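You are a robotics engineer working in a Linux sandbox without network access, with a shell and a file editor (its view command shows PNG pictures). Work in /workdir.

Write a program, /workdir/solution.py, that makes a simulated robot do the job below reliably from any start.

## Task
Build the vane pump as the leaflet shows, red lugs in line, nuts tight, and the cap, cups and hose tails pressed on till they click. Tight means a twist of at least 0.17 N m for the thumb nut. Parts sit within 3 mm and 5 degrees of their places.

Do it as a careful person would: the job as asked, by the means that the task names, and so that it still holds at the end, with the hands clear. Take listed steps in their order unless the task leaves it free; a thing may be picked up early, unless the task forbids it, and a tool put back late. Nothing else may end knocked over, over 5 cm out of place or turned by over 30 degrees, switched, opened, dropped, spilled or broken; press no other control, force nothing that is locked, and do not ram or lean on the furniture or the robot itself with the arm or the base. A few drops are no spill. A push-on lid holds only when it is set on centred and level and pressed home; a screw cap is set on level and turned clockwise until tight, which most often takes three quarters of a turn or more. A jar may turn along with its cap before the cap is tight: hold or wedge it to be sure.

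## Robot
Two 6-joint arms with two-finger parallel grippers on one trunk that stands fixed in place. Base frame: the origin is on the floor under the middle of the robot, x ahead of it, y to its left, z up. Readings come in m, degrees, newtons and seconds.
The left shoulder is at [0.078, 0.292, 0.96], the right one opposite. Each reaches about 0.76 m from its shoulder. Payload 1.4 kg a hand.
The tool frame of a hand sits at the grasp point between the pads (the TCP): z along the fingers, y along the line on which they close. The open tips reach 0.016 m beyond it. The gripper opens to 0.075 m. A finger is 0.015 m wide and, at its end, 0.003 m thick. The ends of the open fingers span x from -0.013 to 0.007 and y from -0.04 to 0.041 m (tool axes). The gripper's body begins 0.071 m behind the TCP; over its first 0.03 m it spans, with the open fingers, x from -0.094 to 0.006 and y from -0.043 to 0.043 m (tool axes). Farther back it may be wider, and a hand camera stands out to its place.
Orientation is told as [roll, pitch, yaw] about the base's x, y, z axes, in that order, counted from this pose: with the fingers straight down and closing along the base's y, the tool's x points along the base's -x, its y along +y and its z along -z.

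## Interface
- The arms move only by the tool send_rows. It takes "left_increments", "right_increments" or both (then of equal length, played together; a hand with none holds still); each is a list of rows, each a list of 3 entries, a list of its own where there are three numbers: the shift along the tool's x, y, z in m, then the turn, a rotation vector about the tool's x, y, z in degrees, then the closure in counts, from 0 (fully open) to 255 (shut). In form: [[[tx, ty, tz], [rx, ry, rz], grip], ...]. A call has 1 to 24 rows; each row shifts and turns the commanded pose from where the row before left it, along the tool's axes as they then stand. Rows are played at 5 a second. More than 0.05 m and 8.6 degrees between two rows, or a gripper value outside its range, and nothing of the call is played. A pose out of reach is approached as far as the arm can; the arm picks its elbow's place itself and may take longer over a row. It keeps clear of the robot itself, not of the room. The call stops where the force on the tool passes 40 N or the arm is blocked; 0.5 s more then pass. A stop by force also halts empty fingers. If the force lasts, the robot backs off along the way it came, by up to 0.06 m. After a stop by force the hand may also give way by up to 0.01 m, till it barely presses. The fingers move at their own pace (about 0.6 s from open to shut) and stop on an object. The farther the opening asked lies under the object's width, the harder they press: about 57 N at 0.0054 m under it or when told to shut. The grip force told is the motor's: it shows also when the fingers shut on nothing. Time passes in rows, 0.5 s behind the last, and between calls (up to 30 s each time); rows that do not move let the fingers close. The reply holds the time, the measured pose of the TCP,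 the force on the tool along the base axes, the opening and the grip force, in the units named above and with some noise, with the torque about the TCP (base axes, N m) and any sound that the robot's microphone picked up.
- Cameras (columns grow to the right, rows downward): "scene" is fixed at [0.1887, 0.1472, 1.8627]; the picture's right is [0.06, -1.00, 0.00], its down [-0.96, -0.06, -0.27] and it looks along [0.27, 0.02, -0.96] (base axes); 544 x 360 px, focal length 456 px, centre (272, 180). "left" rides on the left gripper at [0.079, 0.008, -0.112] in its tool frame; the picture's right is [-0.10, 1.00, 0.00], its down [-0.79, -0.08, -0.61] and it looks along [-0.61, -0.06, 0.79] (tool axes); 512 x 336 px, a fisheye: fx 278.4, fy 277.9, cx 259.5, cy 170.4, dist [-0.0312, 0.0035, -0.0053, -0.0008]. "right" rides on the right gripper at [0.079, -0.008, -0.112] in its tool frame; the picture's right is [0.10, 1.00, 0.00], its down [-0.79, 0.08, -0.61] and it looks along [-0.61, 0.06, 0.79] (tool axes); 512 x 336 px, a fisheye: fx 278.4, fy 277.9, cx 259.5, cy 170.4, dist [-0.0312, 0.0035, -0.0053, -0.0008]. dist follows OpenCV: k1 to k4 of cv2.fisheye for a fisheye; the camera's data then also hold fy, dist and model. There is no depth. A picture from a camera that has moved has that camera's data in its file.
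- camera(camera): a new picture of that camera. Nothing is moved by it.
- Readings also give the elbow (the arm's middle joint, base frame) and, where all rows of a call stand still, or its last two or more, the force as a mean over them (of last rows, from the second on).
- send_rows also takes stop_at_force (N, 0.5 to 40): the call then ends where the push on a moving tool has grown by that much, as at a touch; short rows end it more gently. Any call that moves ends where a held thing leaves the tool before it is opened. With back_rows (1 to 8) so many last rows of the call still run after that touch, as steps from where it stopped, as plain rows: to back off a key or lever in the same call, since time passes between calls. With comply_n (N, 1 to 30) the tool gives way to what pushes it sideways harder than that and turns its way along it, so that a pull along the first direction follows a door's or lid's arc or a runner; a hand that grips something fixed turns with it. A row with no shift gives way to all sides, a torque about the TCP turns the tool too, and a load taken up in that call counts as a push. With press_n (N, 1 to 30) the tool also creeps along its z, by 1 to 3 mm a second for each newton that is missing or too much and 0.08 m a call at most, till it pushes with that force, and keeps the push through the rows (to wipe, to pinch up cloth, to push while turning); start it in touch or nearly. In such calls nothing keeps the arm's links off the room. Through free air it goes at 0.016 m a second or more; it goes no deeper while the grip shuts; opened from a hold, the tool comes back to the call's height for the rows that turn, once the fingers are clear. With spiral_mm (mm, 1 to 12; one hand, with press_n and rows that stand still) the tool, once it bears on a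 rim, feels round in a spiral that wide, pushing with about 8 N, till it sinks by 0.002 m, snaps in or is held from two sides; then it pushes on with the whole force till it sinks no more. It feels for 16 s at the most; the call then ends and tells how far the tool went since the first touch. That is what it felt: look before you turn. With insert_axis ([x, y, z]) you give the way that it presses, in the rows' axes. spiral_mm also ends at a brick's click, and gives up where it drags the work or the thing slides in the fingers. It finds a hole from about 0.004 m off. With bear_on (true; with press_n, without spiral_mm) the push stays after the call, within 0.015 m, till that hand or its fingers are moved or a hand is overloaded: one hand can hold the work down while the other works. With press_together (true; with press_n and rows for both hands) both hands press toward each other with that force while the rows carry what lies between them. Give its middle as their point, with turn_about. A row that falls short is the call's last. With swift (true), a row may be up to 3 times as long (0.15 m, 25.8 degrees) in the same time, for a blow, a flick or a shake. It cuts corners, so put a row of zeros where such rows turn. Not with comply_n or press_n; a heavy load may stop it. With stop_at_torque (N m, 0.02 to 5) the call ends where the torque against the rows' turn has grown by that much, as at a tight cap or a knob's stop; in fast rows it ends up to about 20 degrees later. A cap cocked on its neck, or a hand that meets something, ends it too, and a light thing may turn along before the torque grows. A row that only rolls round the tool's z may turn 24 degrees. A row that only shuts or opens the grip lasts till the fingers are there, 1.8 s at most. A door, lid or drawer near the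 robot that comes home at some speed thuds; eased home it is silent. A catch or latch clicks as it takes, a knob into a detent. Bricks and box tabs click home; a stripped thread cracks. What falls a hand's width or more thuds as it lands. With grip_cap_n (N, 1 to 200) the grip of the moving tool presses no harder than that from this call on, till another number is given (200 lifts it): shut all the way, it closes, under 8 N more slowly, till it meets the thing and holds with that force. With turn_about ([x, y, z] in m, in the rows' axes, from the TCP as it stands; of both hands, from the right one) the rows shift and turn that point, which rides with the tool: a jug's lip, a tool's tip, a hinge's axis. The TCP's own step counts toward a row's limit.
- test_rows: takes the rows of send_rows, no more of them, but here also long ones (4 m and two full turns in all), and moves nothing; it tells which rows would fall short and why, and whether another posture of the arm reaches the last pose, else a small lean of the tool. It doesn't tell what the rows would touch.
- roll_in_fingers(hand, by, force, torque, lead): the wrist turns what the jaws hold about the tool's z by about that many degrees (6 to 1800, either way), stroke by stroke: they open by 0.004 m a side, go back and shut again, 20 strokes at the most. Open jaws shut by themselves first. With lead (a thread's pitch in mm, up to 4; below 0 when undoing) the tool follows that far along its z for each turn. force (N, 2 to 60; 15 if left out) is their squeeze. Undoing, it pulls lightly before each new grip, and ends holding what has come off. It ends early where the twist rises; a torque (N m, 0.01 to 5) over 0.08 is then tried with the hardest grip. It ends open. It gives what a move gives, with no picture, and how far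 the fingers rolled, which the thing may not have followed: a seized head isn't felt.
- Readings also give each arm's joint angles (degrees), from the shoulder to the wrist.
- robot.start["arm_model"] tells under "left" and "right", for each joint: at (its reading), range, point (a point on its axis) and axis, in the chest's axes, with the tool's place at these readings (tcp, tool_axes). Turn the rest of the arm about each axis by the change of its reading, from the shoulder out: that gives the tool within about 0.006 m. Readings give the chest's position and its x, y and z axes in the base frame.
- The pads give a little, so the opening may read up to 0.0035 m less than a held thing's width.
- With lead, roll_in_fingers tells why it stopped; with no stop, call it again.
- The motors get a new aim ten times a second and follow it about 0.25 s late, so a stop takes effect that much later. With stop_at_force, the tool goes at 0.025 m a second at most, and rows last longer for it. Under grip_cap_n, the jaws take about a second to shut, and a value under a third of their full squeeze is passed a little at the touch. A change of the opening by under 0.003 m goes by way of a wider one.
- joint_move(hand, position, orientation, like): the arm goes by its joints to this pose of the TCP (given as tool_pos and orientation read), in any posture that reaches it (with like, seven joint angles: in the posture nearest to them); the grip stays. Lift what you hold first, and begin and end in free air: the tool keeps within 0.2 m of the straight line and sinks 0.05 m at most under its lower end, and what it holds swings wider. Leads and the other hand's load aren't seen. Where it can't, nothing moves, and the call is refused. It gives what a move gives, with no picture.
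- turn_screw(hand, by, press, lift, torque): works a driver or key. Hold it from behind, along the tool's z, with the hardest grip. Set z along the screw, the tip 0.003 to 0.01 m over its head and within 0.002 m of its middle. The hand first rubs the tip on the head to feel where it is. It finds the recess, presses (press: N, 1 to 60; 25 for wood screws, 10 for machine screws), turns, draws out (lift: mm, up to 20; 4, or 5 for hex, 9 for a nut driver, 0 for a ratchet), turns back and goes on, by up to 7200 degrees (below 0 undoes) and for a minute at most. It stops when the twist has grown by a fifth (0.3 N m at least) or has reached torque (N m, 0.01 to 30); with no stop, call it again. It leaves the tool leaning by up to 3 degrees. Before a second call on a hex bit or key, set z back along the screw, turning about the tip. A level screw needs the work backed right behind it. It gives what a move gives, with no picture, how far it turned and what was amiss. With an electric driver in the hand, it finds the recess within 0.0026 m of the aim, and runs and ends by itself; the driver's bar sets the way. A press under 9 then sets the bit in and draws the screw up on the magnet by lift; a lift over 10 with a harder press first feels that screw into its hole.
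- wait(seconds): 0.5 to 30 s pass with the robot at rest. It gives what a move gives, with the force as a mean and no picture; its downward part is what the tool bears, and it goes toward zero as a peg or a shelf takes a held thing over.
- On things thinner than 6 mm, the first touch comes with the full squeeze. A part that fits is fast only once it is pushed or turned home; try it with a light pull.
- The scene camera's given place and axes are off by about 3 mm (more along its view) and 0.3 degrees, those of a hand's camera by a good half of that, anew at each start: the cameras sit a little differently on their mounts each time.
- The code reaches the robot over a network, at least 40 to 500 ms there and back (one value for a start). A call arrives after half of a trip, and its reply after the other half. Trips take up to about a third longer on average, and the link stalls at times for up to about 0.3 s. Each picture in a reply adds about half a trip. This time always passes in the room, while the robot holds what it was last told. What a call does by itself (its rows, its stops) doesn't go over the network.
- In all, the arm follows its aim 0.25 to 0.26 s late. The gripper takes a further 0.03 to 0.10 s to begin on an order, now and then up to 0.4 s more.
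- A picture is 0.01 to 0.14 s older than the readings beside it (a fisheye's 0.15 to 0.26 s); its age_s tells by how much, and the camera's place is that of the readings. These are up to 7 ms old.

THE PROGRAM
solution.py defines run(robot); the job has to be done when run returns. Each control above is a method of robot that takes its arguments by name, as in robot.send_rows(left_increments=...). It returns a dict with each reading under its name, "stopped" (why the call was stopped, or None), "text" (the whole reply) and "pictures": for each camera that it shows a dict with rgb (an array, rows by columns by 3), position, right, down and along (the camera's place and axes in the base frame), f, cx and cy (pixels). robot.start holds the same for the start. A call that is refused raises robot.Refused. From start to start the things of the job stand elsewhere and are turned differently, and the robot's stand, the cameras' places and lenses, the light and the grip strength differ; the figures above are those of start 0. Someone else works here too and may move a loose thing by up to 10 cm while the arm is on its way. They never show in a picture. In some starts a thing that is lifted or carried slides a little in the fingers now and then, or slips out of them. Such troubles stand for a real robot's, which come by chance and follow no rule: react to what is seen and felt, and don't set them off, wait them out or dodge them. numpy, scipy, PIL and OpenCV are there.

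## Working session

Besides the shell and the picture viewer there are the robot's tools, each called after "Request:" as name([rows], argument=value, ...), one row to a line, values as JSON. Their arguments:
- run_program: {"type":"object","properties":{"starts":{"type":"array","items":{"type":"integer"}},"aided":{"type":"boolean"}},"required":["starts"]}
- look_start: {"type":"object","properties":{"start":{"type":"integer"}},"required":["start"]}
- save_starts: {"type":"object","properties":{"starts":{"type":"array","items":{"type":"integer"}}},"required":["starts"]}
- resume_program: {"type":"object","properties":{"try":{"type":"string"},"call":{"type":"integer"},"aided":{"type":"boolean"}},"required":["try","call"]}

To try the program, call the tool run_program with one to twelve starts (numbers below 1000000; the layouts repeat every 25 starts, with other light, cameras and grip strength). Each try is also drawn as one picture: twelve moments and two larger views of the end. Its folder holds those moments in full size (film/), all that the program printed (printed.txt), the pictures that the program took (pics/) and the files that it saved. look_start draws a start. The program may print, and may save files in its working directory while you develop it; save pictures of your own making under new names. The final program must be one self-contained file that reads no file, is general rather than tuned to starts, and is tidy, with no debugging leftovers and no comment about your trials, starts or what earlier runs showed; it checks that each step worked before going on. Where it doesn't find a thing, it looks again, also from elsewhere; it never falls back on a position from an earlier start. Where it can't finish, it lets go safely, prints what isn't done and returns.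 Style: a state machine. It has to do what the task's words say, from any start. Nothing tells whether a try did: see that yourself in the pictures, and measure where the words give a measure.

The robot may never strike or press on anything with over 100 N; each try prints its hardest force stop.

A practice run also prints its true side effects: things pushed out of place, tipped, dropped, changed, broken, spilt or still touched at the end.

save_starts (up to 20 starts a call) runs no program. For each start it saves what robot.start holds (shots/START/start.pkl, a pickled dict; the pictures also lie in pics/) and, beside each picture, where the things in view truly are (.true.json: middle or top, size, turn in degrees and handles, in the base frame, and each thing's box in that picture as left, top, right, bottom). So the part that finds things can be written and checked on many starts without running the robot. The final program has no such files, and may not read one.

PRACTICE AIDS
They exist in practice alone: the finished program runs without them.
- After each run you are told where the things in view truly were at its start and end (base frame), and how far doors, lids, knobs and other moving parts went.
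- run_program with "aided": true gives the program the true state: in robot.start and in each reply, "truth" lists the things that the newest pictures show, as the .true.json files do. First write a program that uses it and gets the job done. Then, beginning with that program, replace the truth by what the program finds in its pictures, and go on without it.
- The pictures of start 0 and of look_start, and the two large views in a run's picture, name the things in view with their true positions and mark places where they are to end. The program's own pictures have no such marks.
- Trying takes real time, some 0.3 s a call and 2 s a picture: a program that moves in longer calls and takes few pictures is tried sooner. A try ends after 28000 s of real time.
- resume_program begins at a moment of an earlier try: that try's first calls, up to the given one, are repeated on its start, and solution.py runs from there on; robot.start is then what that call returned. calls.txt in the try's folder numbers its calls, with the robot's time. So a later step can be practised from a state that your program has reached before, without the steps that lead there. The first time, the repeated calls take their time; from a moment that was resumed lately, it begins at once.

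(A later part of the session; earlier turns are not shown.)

```bash
cd /workdir && cat src/50_plan.py
```

```text
# ---------------------------------------------------------------- room for the hand

class Relief:
    """Heights over the bench on a millimetre grid, widened sideways by each of four margins."""

    MARGINS, CORNER, SIZE = (1, 3, 7, 14), np.array([0.0, -0.8, TABLE]), (1050, 1700)

    def __init__(self, solids, clutter):
        self.layers = np.zeros((len(self.MARGINS), *self.SIZE), np.uint8)
        pieces = [(carry(T, piece) - self.CORNER) / MM for shape, T in solids for piece in shape.pieces()]
        for piece in sorted(pieces, key=lambda piece: piece[:, 2].max()):
            hull = cv2.convexHull(np.round(piece[:, [1, 0]] * 8).astype(np.int32))
            top = int(np.clip(round(piece[:, 2].max()), 0, 255))
            for layer, margin in zip(self.layers, self.MARGINS):
                cv2.fillConvexPoly(layer, hull, top, shift=3)
                cv2.polylines(layer, [hull], True, top, 2 * margin, shift=3)
        onto = np.c_[np.eye(2) * CELL, (BENCH[0, 0] - self.CORNER)[1::-1]] / MM
        for layer, margin in zip(self.layers, self.MARGINS):
            wide = cv2.dilate(clutter, np.ones((2 * round(margin * MM / CELL) + 1,) * 2))
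            np.maximum(layer, cv2.warpAffine(wide, onto, self.SIZE[::-1], borderMode=cv2.BORDER_REPLICATE), out=layer)

    def depths(self, poses, points):
        """For each margin and pose, how many mm the deepest of these points lies under the relief."""
        R, offset = np.float32(poses[:, :3, :3]), np.float32((poses[:, :3, 3:] - self.CORNER[:, None]) / MM)
        x, y, z = np.moveaxis(R @ np.float32(points.T / MM) + offset, 1, 0)
        cells = (np.clip(x + 0.5, 0, self.SIZE[0] - 1).astype(np.int32) * self.SIZE[1]
                 + np.clip(y + 0.5, 0, self.SIZE[1] - 1).astype(np.int32))
        return np.array([(layer.ravel()[cells] - z).max(1) for layer in self.layers])


def box_points(xs, ys, zs, spacing):
    axes = [np.linspace(a, b, math.ceil((b - a) / spacing) + 1) for a, b in (xs, ys, zs)]
    grid = np.stack(np.meshgrid(*axes), -1).reshape(-1, 3)
    return grid[((grid == grid.min(0)) | (grid == grid.max(0))).any(1)]


@functools.lru_cache(maxsize=None)
def hand_points(side, opening):
    """Points on the outside of the hand, in the tool's frame."""
    finger = [(x, y, finger_end(x)) for x in (-6.4, -2, 3, 7.5) for y in (0, 3)]
    for z in (*range(10, -30, -5), *range(-32, -70, -8)):
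        back, thickness = -6.4 + 0.675 * (z - 16.4), np.interp(z, [-62, -50, -12, 12], [26, 23.5, 7.7, 3])
        finger += list(box_points((back, 8), (0, thickness), (z, z), 6 if z > -30 else 9))
    parts = [finger_points(finger, sign, opening) for sign in (1, -1)]
    parts += [box_points((-94, 8), (-46, 46), (-112, -68), 13), box_points((-86, 0), (-42, 42), (-205, -125), 21),
              carry(nominal_mount(side), box_points((-17, 17), (-12, 12), (-25, 1), 9) * MM) / MM,
              box_points((16, 56), (-15, 15), (-130, -112), 15)]
    return np.concatenate(parts) * MM


def tool_costs(arm, relief, tools, openings, most_lift=0.0, lift_cost=0.0, rise=40):
    """How awkward each of these tool poses is, and by how many mm it must be raised to be clear."""
    costs, lifts = np.full(len(tools), np.inf), np.zeros(len(tools))
    level = np.flatnonzero((np.abs(tools[:, 2, 1]) < 0.2) & (tools[:, 2, 2] < -0.4))
    q, high = arm.rough_joints(tools[level]), arm.rough_joints(shifted(tools[level], UP * rise * MM))
    room, bend = np.minimum(joint_room(q), joint_room(high)), np.minimum(q, high)[:, 2] - LOWEST[2]
    lean = np.degrees(np.arctan2(-tools[level, 2, 0], -tools[level, 2, 2]))
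    across = np.maximum(-SIGN[arm.side] * tools[level, 1, 3] - 0.05, 0) / 0.1
    strain = (((lean - 15) / 30) ** 2 + ((q[:, 4] - 90) / 45) ** 2 + (q[:, 5] / 110) ** 2 + across ** 2
              + np.maximum(1 - room / 15, 0) ** 2 * 2 + np.maximum(1 - bend / 35, 0) ** 2 * 2)
    openings = np.broadcast_to(openings, len(tools))[level]
    for opening in np.unique(openings):
        chosen = (openings == opening) & (room > 0)
        needs = np.maximum(relief.depths(tools[level[chosen]], hand_points(arm.side, opening)) + 1, 0)
        options = np.where(needs <= most_lift, needs * lift_cost + [[5], [2], [0.6], [0]], np.inf)
        costs[level[chosen]] = strain[chosen] + options.min(0)
        lifts[level[chosen]] = np.take_along_axis(needs, options.argmin(0)[None], 0)[0]
    return costs, lifts


# ---------------------------------------------------------------- what is where

PLATFORM = Shape().prism(rectangle(0, 178, -800, 800), 0, 140), pose(UP * TABLE)


class Bench:
    """The pump as far as it is built, the loose parts, and all else on the bench."""

    def __init__(self, calibration, pictures):
        self.calibration, self.fitted, self.things, self.stands = calibration, [], [], []
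        self.pump_shape, overview = base_shape(), Overview(pictures, self.pump_solids())
        self.find_stands(overview)
        self.bare = overview.bare | covered(self.solids(), 10)
        self.top = ~widened(~widened(self.bare, 60), 57)
        self.find_things(overview, self.top)
        self.bare = (self.bare | covered(self.solids(), 25)) & self.top
        self.clutter = self.clutter_heights()

    def clutter_heights(self):
        """Whatever hides the wood may rise as a leaflet leans, or as a wall where no wood lies before it."""
        hidden = cv2.morphologyEx(np.uint8(~self.bare), cv2.MORPH_OPEN, np.ones((5, 5))) > 0
        rows = np.arange(len(hidden))[:, None]
        last_wood = np.maximum.accumulate(np.where(hidden, -1, rows))
        heights = np.where(hidden & (last_wood >= 0), 20 + 1.43 * (rows - last_wood) * CELL / MM, 0)
        return np.uint8(np.minimum(np.where(hidden.mean(0) > 0.95, 255, heights), 255))

    @property
    def pump(self):
        return self.calibration.pump

    def pump_solids(self, pump=None):
        pump = self.pump if pump is None else pump
        return [(BASE, pump)] + [(seat.kind.shape, pump @ seat.place) for seat in self.fitted]

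    def solids(self, *but):
        return (self.pump_solids() + [(stand.shape, T) for stand, T in self.stands]
                + [thing.solid for thing in self.things if thing not in but])

    def relief(self, *but):
        return Relief(self.solids(*but) + [PLATFORM], self.clutter)

    def things_of(self, kind):
        return [thing for thing in self.things if thing.kind is kind]

    def fit(self, seat):
        self.fitted.append(seat)
        self.pump_shape.add(seat.kind.shape, seat.place)

    def find_stands(self, overview):
        self.stands = [(stand, T) for stand in (HOLDER, RACK) if (T := overview.stand(stand)) is not None]

    def find_things(self, overview, where):
        kinds, self.things = [seat.kind for seat in SEATS[len(self.fitted):]], []
        self.things = overview.things(kinds, self.stands, self.solids(), where & ~covered([(BASE, self.pump)], 2), self.pump[:3, 3])

    def renew(self, pictures):
        """Finds all loose things anew, away from what else has lain on the bench from the start."""
        overview = Overview(pictures, self.pump_solids())
        self.find_stands(overview)
        self.find_things(overview, self.top & (self.clutter == 0))

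    def spots(self, kind):
        """Free places at which a part can be set down."""
        free = self.bare & ~covered(self.solids(), 0)
        room = cv2.distanceTransform(np.pad(np.uint8(free), 1), cv2.DIST_L2, 3)[1:-1, 1:-1] * CELL - kind.radius
        score = np.minimum(room, 0.06) - 0.05 * np.linalg.norm(BENCH[..., :2] - [0.38, 0], axis=-1)
        spots = []
        while len(spots) < 8 and (score := np.where(room > 0.03, score, -1)).max() > -1:
            spots.append(np.float64(BENCH[np.unravel_index(score.argmax(), score.shape)]))
            room[np.linalg.norm(BENCH - spots[-1], axis=-1) < 0.08] = 0
        return spots


# ---------------------------------------------------------------- choosing grasps

def opening_for(width, gap):
    return np.minimum(np.round(width + 2 * gap), 75)


class Holds:
    """For each grasp of a part at pose T, the cost of the best of its like poses, that pose and the hand's lift."""

    def __init__(self, arm, relief, kind, T, grasps, openings, *limits, turning=False):
        like = T @ kind.symmetries
        found = tool_costs(arm, relief, (like[:, None] @ grasps).reshape(-1, 4, 4), np.tile(openings, len(like)), *limits)
        costs, lifts = (values.reshape(len(like), -1) for values in found)
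        if turning:
            costs = np.max([np.roll(costs, steps, 0) for steps in range(5)], 0)
        best, each = costs.argmin(0), np.arange(len(grasps))
        self.costs, self.poses, self.lifts = costs[best, each], like[best], lifts[best, each]


class Pick:
    """How to take a part: the arm, the tool's pose, the width gripped and the opening before.

    A makeshift grip only serves to set the part down elsewhere."""

    def __init__(self, thing, arm, tool, width, opening, makeshift):
        self.thing, self.arm, self.tool, self.width, self.opening = thing, arm, tool, width, opening
        self.makeshift = makeshift

    def follow(self, T):
        """The part has been seen at this pose."""
        self.tool, self.thing.pose = T @ inverse(self.thing.pose) @ self.tool, T


Goal = collections.namedtuple("Goal", "pose lift is_seat")


class Route:
    """The easiest way of a part to its seat, if need be by setting it down and taking it anew."""

    EASY, REGRASP = 8.0, 4.0

    def __init__(self, arms, bench, seat):
        self.arms, self.bench, self.seat, self.kind, self.relief = arms, bench, seat, seat.kind, bench.relief()
        self.direct = np.array([self.at_seat(arm, self.kind.grasps, self.kind.widths).costs for arm in arms])
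        self.makeshift = self.kind.shallow | (self.kind.widths < self.kind.widths[0])
        self.direct[:, self.makeshift] = np.inf

    def at_seat(self, arm, grasps, widths):
        return Holds(arm, self.relief, self.kind, self.bench.pump @ self.seat.place, grasps, opening_for(widths, 2.5),
                     self.seat.drop, 0.1, self.seat.mouths[0] + 20, turning=self.seat.hold == "thread")

    def at_rest(self, arm, relief, T, gap):
        most_lift = 4.0 if T[2, 2] ** 2 > 0.5 else 7.5
        holds = Holds(arm, relief, self.kind, T, self.kind.grasps, opening_for(self.kind.widths, gap), most_lift, 0.5, 30)
        holds.costs += 3 * self.kind.shallow
        return holds

    def stops(self):
        """Poses in which the part can be set down, the costs from there on, and with them those of each grasp."""
        poses = [pose(spot, turn("z", yaw)) @ rest for spot in self.bench.spots(self.kind) for rest in self.kind.rests
                 for yaw in range(0, self.kind.period or (1 if rest[2, 2] ** 2 > 0.5 else 360), 45)]
        costs = np.array([[self.at_rest(arm, self.relief, T, 9).costs for arm in self.arms] for T in poses])
        costs, onward = costs.reshape(-1, *self.direct.shape), self.direct
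        for _ in range(3):
            values = (costs + onward).min((1, 2)) + self.REGRASP
            onward = np.minimum(self.direct, (costs + values[:, None, None]).min(0, initial=np.inf))
        return poses, values, onward

    def start(self, things, *absent):
        """The best pick of one of these parts, were some others absent; or None."""
        picks = []
        for thing in things:
            relief = self.bench.relief(thing, *absent)
            picks += [(thing, k, gap, self.at_rest(arm, relief, thing.pose, gap), extra)
                      for k, arm in enumerate(self.arms) for gap, extra in ((9, 0), (4, 1.5))]
        if not picks:
            return None
        totals = np.array([holds.costs + extra + self.direct[k] for _, k, _, holds, extra in picks])
        if totals.min() > self.EASY:
            totals = np.array([holds.costs + extra + self.stops[2][k] for _, k, _, holds, extra in picks])
        best, g = np.unravel_index(totals.argmin(), totals.shape)
        thing, k, gap, holds, _ = picks[best]
        self.note = (totals.min(), holds.costs[g], self.direct[k][g], holds.lifts[g])  # dbg
        if np.isinf(totals.min()):
            return None
        tool, width = shifted(holds.poses[g] @ self.kind.grasps[g], UP * holds.lifts[g] * MM), self.kind.widths[g]
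        return Pick(thing, self.arms[k], tool, width, opening_for(width, gap), self.makeshift[g])

    def destination(self, load, reluctance):
        """The goal for a held part, or None; reluctance is a cost for going straight to the seat."""
        arm, grasps, widths = load.arm, inverse(load.place)[None], np.array([load.width])
        seat = self.at_seat(arm, grasps, widths)
        options = [(seat.costs[0] + reluctance, seat)]
        for T, value in zip(*self.stops[:2]) if options[0][0] > self.EASY else ():
            holds = Holds(arm, self.relief, self.kind, T, grasps, opening_for(widths, 4), 1.5)
            options.append((holds.costs[0] + min(value, 80), holds))
        cost, holds = min(options, key=lambda option: option[0])
        self.note = cost, seat.costs[0]  # dbg
        return None if np.isinf(cost) else Goal(holds.poses[0], holds.lifts[0], holds is seat)
```

```bash
cd /workdir && cat src/60_hand.py
```

```text
# ---------------------------------------------------------------- a part in the fingers

class Load:
    """A part between an arm's fingers; place is its pose in the tool's frame."""

    def __init__(self, pick):
        """The pads have just closed, and have corrected all of the hand's miss that they can."""
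        self.arm, self.kind, self.width, self.makeshift = pick.arm, pick.thing.kind, pick.width, pick.makeshift
        miss = inverse(self.arm.pose) @ pick.tool
        left = pose(miss[:3, 3] * [1, 0, 1], from_rotvec(to_rotvec(miss[:3, :3]) * [0, 1, 0]))
        self.place = self.first_place = left @ inverse(pick.tool) @ pick.thing.pose

    @property
    def pose(self):
        return self.arm.pose @ self.place

    @property
    def firm(self):
        return abs(self.arm.width - self.width) < 2.8 and self.arm.squeeze > 5

    @property
    def slide(self):
        """How many mm it has moved between the pads."""
        return math.dist(carry(self.place @ inverse(self.first_place), PAD), PAD) / MM

    def tool_for(self, T):
        return T @ inverse(self.place)

    def bear(self):
        self.arm.weight, self.arm.load_point = self.kind.weight, carry(self.place, self.kind.middle)

    def let_go(self, relief):
        """Opens the fingers as wide as is useful and as there is room for."""
        arm, arm.weight = self.arm, 0.0
        arm.ease()
        openings = opening_for(self.width, np.array([2.5, 4, 5.5, 7]))
        depths = [relief.depths(arm.pose[None], hand_points(arm.side, opening))[1, 0] for opening in openings]
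        arm.open_to(max(opening for opening, depth in zip(openings, depths) if depth <= max(depths[0] + 0.5, 0)))

    def measure(self, picture):
        """Sees how the part lies in the fingers, also if it has slid or swung there."""
        expected, pivot, axes = picture.tool @ self.place, carry(picture.tool, PAD), picture.tool[:3, :3]
        yaw, shape = 2 if self.kind.period else 0.5, self.kind.shape
        fit = Fit(picture, shape, expected, spread([0.5, 0.8, yaw], [1, 0.4, 1], axes), pivot)
        slid = max((Fit(picture, shape, shifted(expected, -UP * slide * MM), spread([0.7, 4, yaw], [1.5, 0.4, 1.5], axes),
                        pivot, reach=6) for slide in range(-3, 16, 3)), key=lambda each: each.support)
        dbg("   held", *(f"{f.support:.2f}/{f.seen:.0f} {np.kron(np.eye(2), axes.T) @ twist_between(expected, f.pose, pivot)}" for f in (fit, slid)))
        if slid.support > max(fit.support + 0.12, 0.45):
            fit = slid
        self.place = inverse(picture.tool) @ fit.pose


# ---------------------------------------------------------------- working a part into its seat

class Touch:
    """Moves the hand in touch with a part on the pump.

    Its poses are told from the one that it has with the part seated: mm along three axes of which the last points up,
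    then degrees of tilt, yaw and roll about the pivot."""

    def __init__(self, arm, seated, pivot, ahead):
        self.arm, self.seated, self.pivot = arm, seated, pivot
        self.axes = np.stack([ahead, np.cross(UP, ahead), UP], 1)

    def tool(self, x, y, z, tilt=0.0, yaw=0.0, roll=0.0):
        R = from_rotvec(self.axes @ np.radians([roll, tilt, 0])) @ turn("z", yaw)
        return shifted(turned_about(self.seated, R, self.pivot), self.axes @ [x, y, z] * MM)

    @property
    def now(self):
        twist = twist_between(self.seated, self.arm.pose, self.pivot)
        return np.r_[twist[3:] @ self.axes, (twist[:3] @ self.axes)[[1, 2, 0]]]

    def check(self):
        if self.arm.stopped:
            raise Interrupted(self.arm.stopped)

    def follow(self, poses, down=0.0, ahead=0.0, across=0.0, point=None):
        """Goes through these poses, pushing the part with so many newtons in all of them or in each."""
        forces = np.stack(np.broadcast_arrays(ahead, across, np.negative(down), np.zeros(len(poses)))[:3], 1) @ self.axes.T
        lever = (self.pivot if point is None else point) - self.seated[:3, 3]
        self.arm.reach([self.arm.joints_for(self.tool(*each)) for each in poses], 0, pushes=np.c_[np.cross(lever, forces), forces])
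        self.check()

    def feel_from(self, height):
        """Comes down from this height till the hand bears on something; whether that was no lower than the seated part."""
        self.arm.settle(self.tool(0, 0, height), 1.8)
        while (z := self.now[2]) > -4:
            self.follow([(0, 0, z - step) for step in (2, 4, 6, 7.5, 9, 7)], [0] * 5 + [2])
            if self.now[2] > z - 7:
                break
        return self.now[2] > -4

    def press(self, forces, rock, twist=0):
        """Presses ever harder, rocking and twisting by so many degrees, till the part clicks."""
        for newtons in forces:
            if self.arm.clicked:
                break
            x, y, z = self.now[:3]
            self.follow([(x, y, z, rock * tilt, twist * roll, rock * roll)
                         for tilt, roll in ((0, 0), (1, 0), (0, 1), (-1, 0), (0, -1), (0, 0))], newtons)
            dbg("   press", newtons, self.now, self.arm.force, self.arm.clicked)
        x, y, z = self.now[:3]
        self.follow([(x, y, z + 1)] * 3, [5, 3, 1.5])


class Insertion(Touch):
    """Guides a held part into its seat by feel; the first of its axes points to the part's low side."""

    TOUCH = 3.0

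    def __init__(self, load, seat, goal, pivot, low):
        super().__init__(load.arm, load.tool_for(goal), pivot, low)
        self.load, self.seat, self.goal = load, seat, goal
        self.sense, self.early = 1 if seat.peg else -1, 0.0

    @classmethod
    def easiest(cls, load, seat, pump, goal, relief, rank=0):
        """The way in that leaves the hand most room; the low side had best face the arm."""
        arm, ways = load.arm, []
        facing = 180 - SIGN[arm.side] * arm.joints_for(load.tool_for(goal))[0]
        lows = [heading(pump[:, 0]) + low for low in seat.lows] if seat.lows else facing + np.arange(0, 360, 45)
        for low, pivot in zip(lows, itertools.cycle(seat.pivots)):
            way = cls(load, seat, goal, carry(pump, [*np.multiply(pivot, MM), seat.place[2, 3]]), flat(low))
            tools = np.array([way.tool(x, 0, seat.mouths[0], seat.tilt) for x in (-4, 4)])
            cost = tool_costs(arm, relief, tools, round(arm.width), rise=12)[0].max()
            ways.append((min(cost, 99) + abs(wrap(low - facing)) / 120, way))
        ways.sort(key=lambda entry: entry[0])
        dbg("   way", [f"{c:.1f}@{wrap(heading(w.axes[:, 0]) - facing):.0f}" for c, w in ways[:3]], arm.joints.round())
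        return ways[rank % 2 * (ways[1][0] < ways[0][0] + 4)][1]

    @property
    def height(self):
        """Of the part over its seat, in mm, going by where it was felt to meet the mouth."""
        return self.now[2] - self.early

    def check(self):
        super().check()
        if not self.load.firm:
            raise Interrupted("the part has left the fingers")

    def land(self, x, y, z, free):
        """Sets the tilted part down at this place; in free air, the hand first corrects its miss."""
        tilt, start = self.seat.tilt, self.now
        rows = [(*start[:2], height) for height in np.arange(start[2] + 7, z + 11, 7)]
        rows += [(x, y, z + 12, tilt / 2), (x, y, z + 10, tilt), (x, y, z + 7, tilt), (x, y, z + 5, tilt)]
        if free:
            self.arm.reach([self.arm.joints_for(self.tool(*row)) for row in rows], 2)
            dbg("     hover", self.now[:3] - rows[-1][:3])
            if np.linalg.norm((self.now[:3] - rows[-1][:3]) * [1, 1, 0.6]) > 1.6:
                self.arm.settle(self.tool(*rows[-1]), 1.8, 2)
            rows = []
        rows += [(x, y, z + height, tilt) for height in (3, 1.5, 0, -1.2, -2.2, -1)]
        self.follow(rows, [0] * (len(rows) - 1) + [0.8 * self.TOUCH])

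    def enter(self, mouth, aside):
        """Lands the tilted part short of the mouth, drags it till its low edge catches, and stands it up."""
        tilt, (dx, y), drag = self.seat.tilt, aside, self.sense * self.seat.drag * self.TOUCH
        near, far = self.sense * (dx - self.seat.short), self.sense * (dx + min(self.seat.short, 3))
        dip = 4 * math.sin(math.radians(tilt))
        self.land(near, y, mouth + self.early + dip, mouth == self.seat.mouths[0])
        landed = self.now
        self.early = max(landed[2] - dip - mouth, -2.0)
        level = mouth + self.early + dip
        self.follow([(x, y, level, tilt) for x in np.linspace(near, far, 6)[1:]], self.TOUCH, drag * np.array([0.5, 0.8, 1, 1, 1]))
        if self.now[2] > level - 1.5 and self.sense * self.now[0] < dx + 1:
            dbg("     lags", self.now[:3] - [0, 0, mouth])
            self.follow([(far, y, level, tilt)] * 4, self.TOUCH, drag * np.array([1.2, 1.4, 1.6, 1.6]))
        caught = self.now
        if math.hypot(caught[0] - far, caught[1] - y) < 8:
            x, y, z = (far + caught[0]) / 2, (y + caught[1]) / 2, min(level - dip, caught[2])
            self.follow([(x * share, y, z, tilt * share) for share in (0.66, 0.33, 0)] + [(0, y, z - 1), (0, y, z - 2)],
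                        self.TOUCH, drag * np.array([0.8, 0.6, 0.4, 0, 0]))
        dbg("   try", aside, landed[:3] - [0, 0, mouth], caught[:3] - [0, 0, mouth], self.now - [0, 0, mouth, 0, 0, 0])
        return math.hypot(*self.now[:2]) < 7 and self.height < mouth - 2.5

    def sink(self, height, slack, tries=4):
        """Lowers the part to this height, rocking and turning it ever more where it sticks."""
        stuck, yaw, phases = 0, 0.0, np.arange(1, 9) * math.pi / 4
        while self.height > height + (slack if stuck else 1.5) and not self.arm.clicked:
            if stuck == tries:
                return False
            x, y, z = self.now[:3]
            rock, twist = 1 + 0.7 * stuck, self.seat.twist * (min(1 + 0.5 * stuck, 2) if stuck else 0.3)
            depths = np.maximum(z - np.arange(1, 9) * (0.5 if stuck else 1.5), height + self.early - 1)
            rows = [(x, y, depth, rock * math.cos(a) * (a < 6), yaw + twist * math.sin(a), rock * math.sin(a))
                    for depth, a in zip(depths, phases)]
            side = 1.5 * max(stuck - 1, 0) * (phases < 6)
            self.follow(rows, 4 + 1.5 * stuck, side * np.cos(2 * phases), side * np.sin(2 * phases), self.goal[:3, 3])
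            dbg("   sink", self.now, "h %.1f" % self.height, self.arm.force)
            stuck, yaw = (stuck + 1, yaw) if self.now[2] > z - 1.5 else (0, self.now[4])
        return True

    def start_thread(self):
        """Turns a nut that sits on the tip of its stud; whether it then stays there under a light pull."""
        x, y, z = self.now[:3]
        if math.hypot(x, y) > 7 or self.height < self.seat.mouths[0] - 7:
            return False
        self.follow([(x, y, z, 0, -yaw) for yaw in range(6, 61, 6)], 3)
        x, y, z, _, yaw, _ = self.now
        self.follow([(x, y, z + 2, 0, yaw)] * 3, [-2, -5, -5])
        dbg("   started", np.array([x, y, z - self.seat.mouths[0]]), "pull", self.now[:3] - [x, y, z], self.arm.force)
        return self.seat.mouths[0] - 7.5 < z - self.early and self.now[2] < z + 5.5

    def work_in(self, lift):
        """Whether the part could be brought as far down as the fingers can follow, which is lift mm over its seat."""
        seat = self.seat
        for mouth, below in zip(seat.mouths, [mouth + 6 for mouth in seat.mouths[1:]] + [lift]):
            for aside in ((0, 0), (-2, 0), (0, 2.5), (0, -2.5)):
                inside = self.arm.clicked or self.enter(mouth, aside)
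                if seat.hold == "thread":
                    inside = self.start_thread()
                elif not inside and len(seat.pivots) > 1:
                    inside = self.sink(mouth - 8, 0, 2)
                if inside:
                    break
            else:
                return False
            if seat.hold != "thread" and not self.sink(below, min(6.0 if lift > 5 or seat.hold else 3.0, (mouth - below) / 2)):
                return False
        return True

    def withdraw(self):
        x, y, z, _, yaw, _ = self.now
        self.follow([(x, y, height, 0, yaw) for height in np.arange(z, self.seat.mouths[0] + self.early + 20, 4)] or [self.now])


def fingertip_hold(arms, relief, kind, T):
    """The arm and the tool's pose that best bear with the fingertips on a part at pose T."""
    top = carry(T, UP * kind.shoulder * MM)
    slants = list(itertools.product(range(-180, 180, 15), ((20, 0.5), (30, 6), (40, 6.5), (10, -5))))
    tools = np.array([pose(top, hand_axes(yaw, lean)) @ at(-x, 0, -finger_end(x)) for yaw, (lean, x) in slants])
    costs = np.array([tool_costs(arm, relief, shifted(tools, 3 * MM * UP), kind.spread_to_push)[0] for arm in arms])
    costs += [abs(lean - 20) / 5 for _, (lean, _) in slants]
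    k, best = np.unravel_index(costs.argmin(), costs.shape)
    dbg("   fingertips", arms[k].side, slants[best], "%.1f" % costs.min())
    if np.isinf(costs.min()):
        raise Interrupted("there is no room for the hand over the seat")
    return arms[k], tools[best]


class Spanner:
    """Runs a nut down its stud and tightens it, in strokes of the whole hand about the stud."""

    SEATED, TIGHT = 0.15, 0.3

    def __init__(self, arm, relief, foot, height):
        """foot is where the nut's foot will lie once it is tight, and height how many mm it has yet to go."""
        self.arm, self.foot, self.turned = arm, foot, (6 - height) * 360
        yaws, options = np.arange(-150, 151, 5), []
        for lean in range(0, 56, 5):
            self.lean = lean
            costs = tool_costs(arm, relief, np.array([self.tool(yaw, 2) for yaw in yaws]), 30, rise=8)[0]
            options += [(costs[first:first + count].max() / 6 + 30 / count, lean, yaws[first], yaws[first + count - 1])
                        for count in range(7, 30, 2) for first in range(len(yaws) - count)]
        self.cost, self.lean, self.last, self.first = min(options)

    @property
    def height(self):
        return max(6.0 - self.turned / 360, 0.0)

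    @property
    def yaw(self):
        return heading(np.cross(self.arm.pose[:3, 1], UP))

    def tool(self, yaw, height):
        return pose(self.foot + UP * (19 + height) * MM, hand_axes(yaw, self.lean)) @ pose(-PAD)

    def arc(self, start, end, pace):
        """Joint angles for a swing from one yaw to another, by so many degrees a row."""
        yaws = np.linspace(start, end, math.ceil(abs(end - start) / pace) + 1)
        return [self.arm.joints_for(self.tool(yaw, self.height)) for yaw in yaws]

    def stroke(self, start, end, squeeze, pace, **options):
        """Grips the nut at one yaw and turns it toward another; tells the torque that it met."""
        arm = self.arm
        arm.reach(self.arc(self.yaw, start, 8), 2, grip_for(30), grip_first=True)
        opened = arm.miss(self.tool(start, self.height))  # dbg
        if np.linalg.norm(arm.miss(self.tool(start, self.height))) > 2.5:
            arm.anchor()
            arm.settle(self.tool(start, self.height), 2.5, 2)
        arm.reach(self.arc(start, end, pace)[1:], 1, 255, np.zeros(6), grip_first=True, grip_cap_n=squeeze, **options)
        torque = (arm.torque + np.cross(arm.pose[:3, 3] - self.foot, arm.force))[2]
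        dbg("   stroke %.0f..%.0f" % (start, end), opened, arm.miss(self.tool(self.yaw, self.height)), "lag %.1f tq %.2f" % (self.yaw - end, torque), arm.force, "w %.1f %.0f" % (arm.width, arm.squeeze), "turned %.0f" % self.turned)
        if abs(arm.width - 21.3) > 2.5 and not arm.stopped:
            raise Interrupted("the nut is not between the fingers")
        self.turned += start - self.yaw
        return self.SEATED if arm.stopped else torque

    def tighten(self):
        """Whether the nut ends tight; the fingers end open."""
        middle, torques = (self.first + self.last) / 2, []
        if abs(self.arm.width - 33) > 8:
            self.arm.open_to(30)
        yaw = np.clip(self.yaw, self.last, self.first)
        if self.arm.miss(self.tool(yaw, self.height))[2] > 20:
            self.arm.settle(self.tool(yaw, self.height + 20), 3.0)
        self.arm.move(self.tool(yaw, self.height), 15, rest=0)
        while self.turned < 3200 and len(torques) < 12 and not self.is_tight(torques):
            if torques and torques[-1] >= self.SEATED:
                torques.append(self.stroke(middle + 8, middle - 8, 48, 4))
            else:
                options = {"stop_at_torque": self.SEATED} if self.turned > 1500 else {}
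                if self.stroke(self.first, self.last, 32, 8, **options) >= self.SEATED and self.turned > 1200:
                    torques.append(self.SEATED)
        self.arm.ease()
        self.arm.open_to(32)
        return self.is_tight(torques)

    def is_tight(self, torques):
        return max(torques, default=0) > self.TIGHT or sum(torque > 0.8 * self.TIGHT for torque in torques) > 2
```

```bash
cd /workdir && cat src/70_job.py src/90_dbg.py dev/build.py
```

```text
# ---------------------------------------------------------------- the job

SURVEY = {"left": [(0.27, 0.12, 0, -6), (0.40, 0.12, -10, 0), (0.52, 0.16, -15, 12), (0.52, 0.40, 5, 12),
                   (0.40, 0.42, 0, 0), (0.27, 0.40, 0, -6)],
          "right": [(0.27, -0.10, 0, -6), (0.40, -0.10, 0, 0), (0.51, -0.13, 15, 12), (0.52, -0.33, 0, 12),
                    (0.40, -0.33, 0, 0), (0.27, -0.33, 0, -6)]}


def viewpoint(arm, point, aside, lean):
    """A pose from which the arm's camera shows a point, about so many degrees aside and leaning; or None."""
    facing, options = heading(point - arm_axis(arm.side)), []
    for share, slant, distance in itertools.product((1, 0.75, 0.5), (0, 10, 20, 30), (0.24, 0.27, 0.3, 0.34)):
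        R = hand_axes(facing + aside * share, slant)
        T = pose(point - R @ carry(arm.mount, unit(np.array([0, -0.22, 1])) * distance), R)
        if joint_room(arm.joints_for(T)) > 2 and T[2, 3] > TABLE + 0.145 and T[0, 3] > 0.24 and (T @ arm.mount)[0, 3] > 0.2:
            options.append((abs(aside) * (1 - share) / 30 + abs(slant - lean) / 10 + distance * 20, T))
    return min(options, key=lambda option: option[0], default=(0, None))[1]


State = enum.Enum("State", "SURVEY SEARCH CHOOSE APPROACH GRASP CARRY SET_DOWN INSERT PRESS RELEASE SCREW INSPECT CHECK PUSH "
                           "RECOVER FINISH")


class Job:
    """The state machine: each state is a method that does its step, checks it and names the next state."""

    def __init__(self, robot):
        self.robot, self.arms = robot, [Arm(robot, side) for side in SIGN]
        self.arm, self.bench, self.load, self.given_up = self.arms[0], None, None, False
        self.begin_step()

    def begin_step(self):
        self.tries, self.stray, self.felt, self.tight = collections.Counter(), None, None, False
        for arm in self.arms:
            arm.clicked = False

    def run(self):
        state = State.SURVEY
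        while state:
            dbg("#", state.name, "t", max(arm.reply["time"] for arm in self.arms), "call", self.robot.n, dbg_cpu())
            try:
                state = getattr(self, state.name.lower())()
            except Exception as trouble:
                dbg(traceback.format_exc() * (not isinstance(trouble, Interrupted)), end="")
                print(f"{state.name} was interrupted: {trouble}")
                state = State.RECOVER if self.may("recover", 6) else State.FINISH if self.may("finish", 2) else None
        left = SEATS[len(self.bench.fitted) if self.bench else 0:]
        print("Not done: " + ", ".join(seat.kind.name for seat in left) if left else "The pump is built.")

    @property
    def seat(self):
        return SEATS[len(self.bench.fitted)]

    def may(self, what, times):
        """Counts another try at something for the present part; whether that many are allowed."""
        self.tries[what] += 1
        return self.tries[what] <= times

    def use(self, arm):
        if arm is not self.arm:
            self.arm.park(self.bench and self.bench.relief())
            self.arm = arm
        return arm

    def sweep(self, count):
        """Pictures of the whole bench, from other angles at each count."""
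        pictures, aside = [], (0, 20, -20)[(count - 1) % 3]
        for arm in sorted(self.arms, key=lambda arm: arm is not self.arm):
            for x, y, yaw, lean in SURVEY[arm.side]:
                self.use(arm).travel(pose([x, y, 0.925], hand_axes(yaw + aside, lean)), rest=2, opening=0)
                pictures.append(arm.picture())
        return pictures

    def sight_pump(self, picture, blockers=()):
        """The pump's pose as this picture shows it, or as known where it shows too little."""
        calibration = self.bench.calibration
        fit = locate(picture, self.bench.pump_shape, calibration.pump, calibration.doubt(picture) * 4, blockers)
        dbg("   pump %.2f/%d" % (fit.support, fit.seen), twist_between(calibration.pump, fit.pose, picture.tool[:3, 3]))
        return fit.pose if fit.support > 0.45 and fit.seen > 40 else calibration.pump

    def sight_seat(self):
        """The pump's pose, and how many mm over its seat the present part shows, or None where it is not clear."""
        seat, picture = self.seat, self.arm.picture()
        pump = self.sight_pump(picture, [(seat.kind.shape, self.bench.pump @ seat.place)])
        height, score = height_seen(picture, seat, pump, [(self.bench.pump_shape, shifted(pump, -3 * MM * UP))])
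        dbg_shot(picture, [(seat.kind.shape, shifted(pump @ seat.place, UP * height * MM))], "check")
        dbg("   seen h %.1f score %.2f" % (height, score), dbg_truth(self))
        return pump, height if score > (0.55 if seat.kind is VANE else 0.4) else None

    def go_over_seat(self):
        """Brings the fingertips of the better arm over the seat; tells the pose in which they would bear on its part."""
        seat, relief = self.seat, self.bench.relief()
        arm, tool = fingertip_hold(self.arms, relief, seat.kind, self.bench.pump @ seat.place)
        self.use(arm).travel(shifted(tool, UP * (seat.mouths[0] + 20) * MM), relief, opening=seat.kind.spread_to_push)
        return tool

    # ------------------------------------------------------------ finding

    def survey(self):
        if not self.may("survey", 3):
            return State.FINISH
        for arm in self.arms if self.tries["survey"] == 1 else ():
            arm.find_mount(self.robot.start["pictures"][arm.side])
            arm.park()
        pictures = self.sweep(self.tries["survey"])
        for arm in self.arms:
            learn_wood(arm, pictures)
        calibration = find_pump(self.arms, pictures)
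        if calibration is None:
            return State.SURVEY
        for arm, (aside, lean) in itertools.product(self.arms[::-1], ((-65, 0), (0, 25), (65, 0))):
            if (view := viewpoint(arm, calibration.pump[:3, 3] + UP * 0.03, aside, lean)) is not None:
                self.use(arm).travel(view, rest=2)
                pictures.append(arm.picture())
                calibration.learn(pictures[-1], BASE)
        for picture in pictures:
            picture.arm.place(picture)
        self.bench = Bench(calibration, pictures)
        dbg("pump", calibration.values[-3:], len(self.bench.things), "things")
        return State.CHOOSE

    def search(self):
        """Finds the loose parts anew; one that is missing after it was tried in its seat may have stayed there."""
        if not self.may("search", 5):
            return State.FINISH
        bench, kind = self.bench, self.seat.kind
        before = list(bench.things)  # dbg
        bench.renew(self.sweep(self.tries["search"]))
        dbg_search(self, before)
        missing = sum(seat.kind is kind for seat in SEATS[len(bench.fitted):]) > len(bench.things_of(kind))
        return State.INSPECT if missing and self.tries["insert"] and self.may("inspect", 1) else State.CHOOSE

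    def choose(self):
        if len(self.bench.fitted) == len(SEATS) or not self.may("fetch", 14):
            return State.FINISH
        self.route = Route(self.arms, self.bench, self.seat)
        wanted = [self.stray] if self.stray in self.bench.things else self.bench.things_of(self.seat.kind)
        self.pick = self.route.start(wanted) or self.clearing_pick(wanted)
        if self.pick is None:
            return State.SEARCH
        dbg("##", len(self.bench.fitted), self.pick.thing.kind.name, self.pick.arm.side, np.array(self.route.note), self.pick.arm.joints_for(self.pick.tool).round(), "at", self.pick.thing.middle * 1e3, "rest", self.pick.thing.rest, "makeshift" * int(self.pick.makeshift))
        return State.APPROACH

    def clearing_pick(self, wanted):
        """A pick that takes another part out of the hand's way to one of these, or None."""
        for other in self.bench.things:
            blocked = [thing for thing in wanted if thing is not other and math.dist(thing.middle, other.middle) < 0.25]
            if self.route.start(blocked, other):
                route = Route(self.arms, self.bench, next(seat for seat in SEATS if seat.kind is other.kind))
                if pick := route.start([other]):
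                    self.route, pick.makeshift = route, True
                    return pick
        return None

    # ------------------------------------------------------------ fetching

    def approach(self):
        pick, thing, arm = self.pick, self.pick.thing, self.use(self.pick.arm)
        arm.travel(shifted(pick.tool, UP * 0.04), self.bench.relief(), opening=pick.opening)
        picture, blockers = arm.picture(), near(self.bench.solids(thing), thing.middle)
        seen, fit = glimpse(picture, thing, 4, 5, blockers)
        dbg("   hover %.2f %.2f/%d" % (seen.score, fit.support, fit.seen), twist_between(thing.pose, seen.pose, thing.middle)[2:], "miss", arm.miss(shifted(pick.tool, UP * 0.04)))
        dbg_shot(picture, [seen.solid], "hover")
        if seen.score < 0.25:
            return State.SEARCH
        change = twist_between(thing.pose, seen.pose, thing.middle)
        pick.follow(seen.pose)
        self.doubt = fit.doubt
        return State.CHOOSE if np.linalg.norm(change[3:]) > 7 or abs(change[2]) > 8 else State.GRASP

    def grasp(self):
        pick, thing, arm = self.pick, self.pick.thing, self.arm
        arm.settle(shifted(pick.tool, UP * 0.03), 3.0)
        arm.settle(pick.tool, 2.2, 2)
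        picture = arm.picture()
        fit = Fit(picture, thing.kind.shape, thing.pose, self.doubt + spread([0.1] * 3, [0.5] * 3), thing.middle,
                  blockers=near(self.bench.solids(thing), thing.middle))
        dbg("   at %.2f/%d" % (fit.support, fit.seen), twist_between(thing.pose, fit.pose, thing.middle)[2:])
        dbg_shot(picture, [(thing.kind.shape, fit.pose)], "at")
        pick.follow(thing.settled(fit.pose).pose)
        if fit.support > 0.25:
            if np.linalg.norm(arm.miss(pick.tool)) > 2.8:
                arm.settle(pick.tool, 2.2, 2)
            arm.ease()
            arm.open_to(0, grip_cap_n=thing.kind.squeeze)
        load = Load(pick)
        dbg("   closed %.1f %.1f" % (arm.width, arm.squeeze), arm.miss(pick.tool))
        if not load.firm:
            arm.open_to(pick.opening)
            arm.rise(40)
            return State.CHOOSE if self.may("miss", 1) else State.SEARCH
        self.load, self.felt = load, None
        self.bench.things.remove(thing)
        self.route.relief = self.bench.relief()
        load.bear()
        arm.rise(35)
        picture = arm.picture()
        load.measure(picture)
        dbg_shot(picture, [(load.kind.shape, load.pose)], "held")
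        return State.CARRY if load.firm else State.RECOVER

    def carry(self):
        """Takes the part over its seat, or to a free place if it had better be gripped anew."""
        load, arm = self.load, self.arm
        doubtful = (load.slide > 4.5 or self.tries["insert"] == 3) and self.tries["set down"] < 2
        reluctance = np.inf if load.makeshift or self.given_up else 99 * doubtful
        self.goal = self.route.destination(load, reluctance) or Goal(self.pick.thing.pose, 0, False)
        dbg("   goal lift %.1f" % self.goal.lift, self.goal.is_seat, np.array(self.route.note), "slide %.1f" % load.slide)
        height = self.seat.mouths[0] + 18 if self.goal.is_seat else 25
        arm.travel(load.tool_for(shifted(self.goal.pose, UP * height * MM)), self.route.relief, carry(load.place, load.kind.points))
        if not load.firm:
            return State.RECOVER
        return State.INSERT if self.goal.is_seat else State.SET_DOWN

    def has_slid(self, picture):
        """Measures the held part; whether its way has to be planned anew."""
        before = self.load.place
        self.load.measure(picture)
        return math.dist(before[:3, 3], self.load.place[:3, 3]) > 3 * MM and self.may("replan", 4)

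    def set_down(self):
        load, arm, picture = self.load, self.arm, self.arm.picture()
        if self.has_slid(picture):
            return State.CARRY
        dbg_shot(picture, [(load.kind.shape, load.pose)], "down")
        tool = load.tool_for(self.goal.pose)
        arm.settle(shifted(tool, UP * 6 * MM), 2.0, 2)
        arm.reach([arm.joints_for(shifted(tool, UP * z * MM)) for z in (4, 2, 0, -1.5, -1)], 1, pushes=downward([0, 0, 0, 0, 1.5]))
        if not load.firm:
            return State.RECOVER
        thing = Thing(load.kind, self.goal.pose).settled(shifted(load.pose, UP * (self.goal.pose - load.pose)[2, 3]))
        dbg("   down", arm.miss(tool))
        load.let_go(self.route.relief)
        self.load = None
        self.bench.things.append(thing)
        self.tries.update(["set down"] + ["insert"] * (self.tries["insert"] == 3))
        arm.rise(40, rest=0)
        return State.FINISH if self.given_up else State.CHOOSE

    # ------------------------------------------------------------ fitting

    def insert(self):
        load, seat, picture = self.load, self.seat, self.arm.picture()
        slid = self.has_slid(picture)
        pump = self.sight_pump(picture, [(load.kind.shape, load.pose)])
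        dbg_shot(picture, [(load.kind.shape, load.pose), (self.bench.pump_shape, pump)], "over")
        if slid:
            return State.CARRY
        goal = pump @ inverse(self.bench.pump) @ self.goal.pose
        way = self.way = Insertion.easiest(load, seat, pump, goal, self.route.relief, self.tries["insert"])
        self.nut_foot, self.nut_height, self.arm.clicked = goal[:3, 3], 6.0, False
        if not self.may("insert", 8):
            return State.FINISH
        if not way.work_in(self.goal.lift):
            way.withdraw()
            if way.height > seat.mouths[0] + 3:
                return State.CARRY
        return State.PRESS if seat.hold == "click" else State.RELEASE

    def press(self):
        self.way.press((8, 12, 16), 2)
        return State.RELEASE

    def release(self):
        dbg("   release", self.way.now, "h %.1f" % self.way.height)
        self.load.let_go(self.route.relief)
        self.load = None
        if self.seat.hold == "thread":
            return State.SCREW
        self.arm.rise(45)
        return State.CHECK

    def screw(self):
        arm = self.arm
        spanner = Spanner(arm, self.bench.relief(), self.nut_foot, self.nut_height)
        dbg("   spanner %.1f lean %d %d..%d" % (spanner.cost, spanner.lean, spanner.first, spanner.last))
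        self.tight = spanner.tighten()
        arm.rise(45)
        return State.CHECK

    def push(self):
        """Bears down on the part with the fingertips, which also tells how high it sits."""
        seat, tool = self.seat, self.go_over_seat()
        pump, height = self.sight_seat()
        touch = Touch(self.arm, pump @ inverse(self.bench.pump) @ tool, carry(pump @ seat.place, UP * seat.kind.shoulder * MM), flat(0))
        if touch.feel_from(seat.mouths[0] + 6 if height is None else height + 7):
            touch.press((6, 12, 18, 24) if seat.hold else (4, 8, 12), 0.5, seat.twist)
        self.felt = touch.now[2]
        dbg("   felt", touch.now)
        self.arm.rise(50)
        return State.CHECK

    def inspect(self):
        self.go_over_seat()
        return State.CHECK

    def check(self):
        """Judges the present part by what was seen, felt and heard, and goes on only if it is in its place."""
        seat, (pump, seen) = self.seat, self.sight_seat()
        height = seen if self.felt is None else self.felt
        if seat.hold:
            in_place = (self.tight or self.arm.clicked) and (seen is None or seen < 3 or self.felt is not None and height < 3)
        elif self.felt is None:
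            in_place = seat.kind is VANE if seen is None else seen < 2 and seat.kind is not BEARING
        else:
            in_place = -4 < height < 2.5
        dbg("   check", seen, self.felt, self.tight, self.arm.clicked, "OK" if in_place else "BAD")
        if in_place:
            self.bench.fit(seat)
            self.begin_step()
            return State.CHOOSE
        if seat.hold == "thread" and seen is not None and self.may("screw", 2):
            self.nut_foot, self.nut_height = carry(pump, seat.place[:3, 3]), seen
            return State.SCREW
        if seat.hold != "thread" and (self.felt is None or height > -4) and self.may("push", 3 + 2 * self.tries["take back"]):
            return State.PUSH
        if height is None or height < -4:
            self.felt = None
            return State.SEARCH
        if seat.hold == "thread" or not self.may("take back", 2):
            return State.FINISH
        self.stray = Thing(seat.kind, shifted(pump @ seat.place, UP * max(height, 0) * MM))
        self.bench.things.append(self.stray)
        return State.CHOOSE

    # ------------------------------------------------------------ troubles and the end

    def recover(self):
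        """Gets the hand clear, keeping hold of a part that is still between the fingers and comes along."""
        arm, load = self.arm, self.load
        if load and arm.width > 2 and arm.squeeze > 5:
            if not load.firm:
                load.width, load.makeshift = arm.width, True
            start = arm.reading[2, 3]
            arm.rise(25)
            if arm.reading[2, 3] > start + 12 * MM:
                return State.CARRY
        self.load, arm.weight = None, 0.0
        if arm.width > 2 and arm.squeeze > 5:
            arm.ease()
            arm.open_to(opening_for(arm.width, 4))
        arm.rise(50)
        return State.SEARCH if self.bench else State.SURVEY

    def finish(self):
        if self.load and not self.given_up:
            self.given_up = True
            return State.CARRY
        if self.load:
            self.load.let_go(self.route.relief)
        for arm in self.arms:
            arm.park(self.bench and self.bench.relief())
        return None


def run(robot):
    Job(robot).run()


import sys, time, pickle, traceback
np.set_printoptions(linewidth=250, suppress=True, precision=1)
cv2.setNumThreads(1)
SHOTS = []
import resource
def dbg_cpu(): return "cpu %.0f rss %d" % (time.process_time(), resource.getrusage(0).ru_maxrss >> 10)
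def dbg_shot(p, items, tag):
    im = cv2.resize(p.rgb, None, fx=2, fy=2, interpolation=cv2.INTER_CUBIC)
    for sh, T in items:
        for u in p.project(carry(T, visible_edges(p, sh, T)[0])): cv2.circle(im, (int((u[0]+.5)*32), int((u[1]+.5)*32)), 9, (0, 255, 0), -1, cv2.LINE_AA, 4)
    cv2.putText(im, '%d %s' % (len(SHOTS), tag), (280, 30), 0, 0.8, (255, 255, 0), 2); cv2.imwrite('s%03d.jpg' % len(SHOTS), im[..., ::-1])
    d = {k: v for k, v in p.__dict__.items() if k not in ('arm', 'tones', 'rgb', 'free')}; d['free'] = np.packbits(p.free); d['png'] = cv2.imencode('.png', p.rgb)[1]
    pickle.dump(dict(pic=d, tag=tag, poses=[T for _, T in items], side=p.arm.side, width=p.arm.width, truth=JOB[0].robot.truth, fitted=len(JOB[0].bench.fitted) if JOB[0].bench else -1, pump=JOB[0].bench and JOB[0].bench.pump), open('s%03d.pkl' % len(SHOTS), 'wb'))
    print('     shot', len(SHOTS), tag); SHOTS.append(tag)
def dbg_truth(job):
    kind = job.seat.kind; P = job.bench.pump @ job.seat.place; c = carry(P, kind.middle); L = [t for t in job.robot.truth if t['name'] == kind.name]
    if not L: return ''
    t = min(L, key=lambda t: math.dist(t['centre'], c))
    return 'TRUTH %s foot %.0f tilt %s yaw %s' % ((np.array(t['centre']) - c) / MM, (t['foot_top_z'][0] - TABLE) / MM, t['tilt'], t['yaw'])
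def dbg_search(job, before):
    now = job.bench.things; f = lambda t: '%s(%d,%d,%d)r%d/%.2f' % (t.kind.name, *((t.middle - [0, 0, TABLE]) * 1e3), t.rest, t.score)
    same = lambda a, b: a.kind is b.kind and math.dist(a.middle, b.middle) < .012 and a.rest == b.rest
    print('   SEARCH', len(now), 'of', 20 - len(job.bench.fitted), 'gone', [f(a) for a in before if not any(same(a, b) for b in now)], 'new', [f(a) for a in now if not any(same(a, b) for b in before)])
    print('   truth', [(t['name'], np.round(np.array(t['centre']) * 1e3).tolist(), t['tilt']) for t in job.robot.seen if t['name'] == job.seat.kind.name][-8:])
class Tap:
    def __init__(s, robot): s.r = robot; s.start = robot.start; s.Refused = robot.Refused; s.truth = []; s.seen = []; s.n = 0; s.f = open('trace.txt', 'w', buffering=1)
    def __getattr__(s, n):
        def f(**k):
            x = getattr(s.r, n)(**k); s.n += 1
            s.f.write('%d %s %s\n%s\n' % (s.n, n, {a: (len(b) if 'incr' in a else b) for a, b in k.items()}, '' if n == 'camera' else x['text']))
            for l in x['text'].splitlines():
                if l.startswith('heard'): print('   >>', l)
            if x.get('truth'): s.truth = x['truth']; s.seen = [t for t in s.seen if not any(t['name'] == u['name'] and math.dist(t['centre'], u['centre']) < .002 for u in s.truth)][-60:] + s.truth
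            return x
        return f
JOB = []
def run(robot):
    out = sys.stdout; sys.stdout = open('log.txt', 'w', buffering=1); t = time.time()
    try:
        JOB.append(Job(Tap(robot))); JOB[0].run()
    except Exception:
        traceback.print_exc(file=sys.stdout); print(traceback.format_exc().splitlines()[-1], file=out)
    print('real %.0f' % (time.time() - t)); sys.stdout = out; print('fitted', JOB[0].bench and len(JOB[0].bench.fitted), 'calls', JOB[0].robot.n, 'real %.0f' % (time.time() - t))
import glob,sys,re
final=len(sys.argv)>1; out=''
for f in sorted(glob.glob('/workdir/src/*.py')):
    if final and 'dbg' in f: continue
    out+=open(f).read()
if final:
    out=''.join(l for l in out.splitlines(True) if not re.match(r'\s*dbg\w*\(',l) and '# dbg' not in l)
    out=re.sub(r'\n{4,}','\n\n\n',out); assert 'dbg' not in out
compile(out,'solution.py','exec'); open('/workdir/solution.py','w').write(out); print(len(out.splitlines()),'lines')
```

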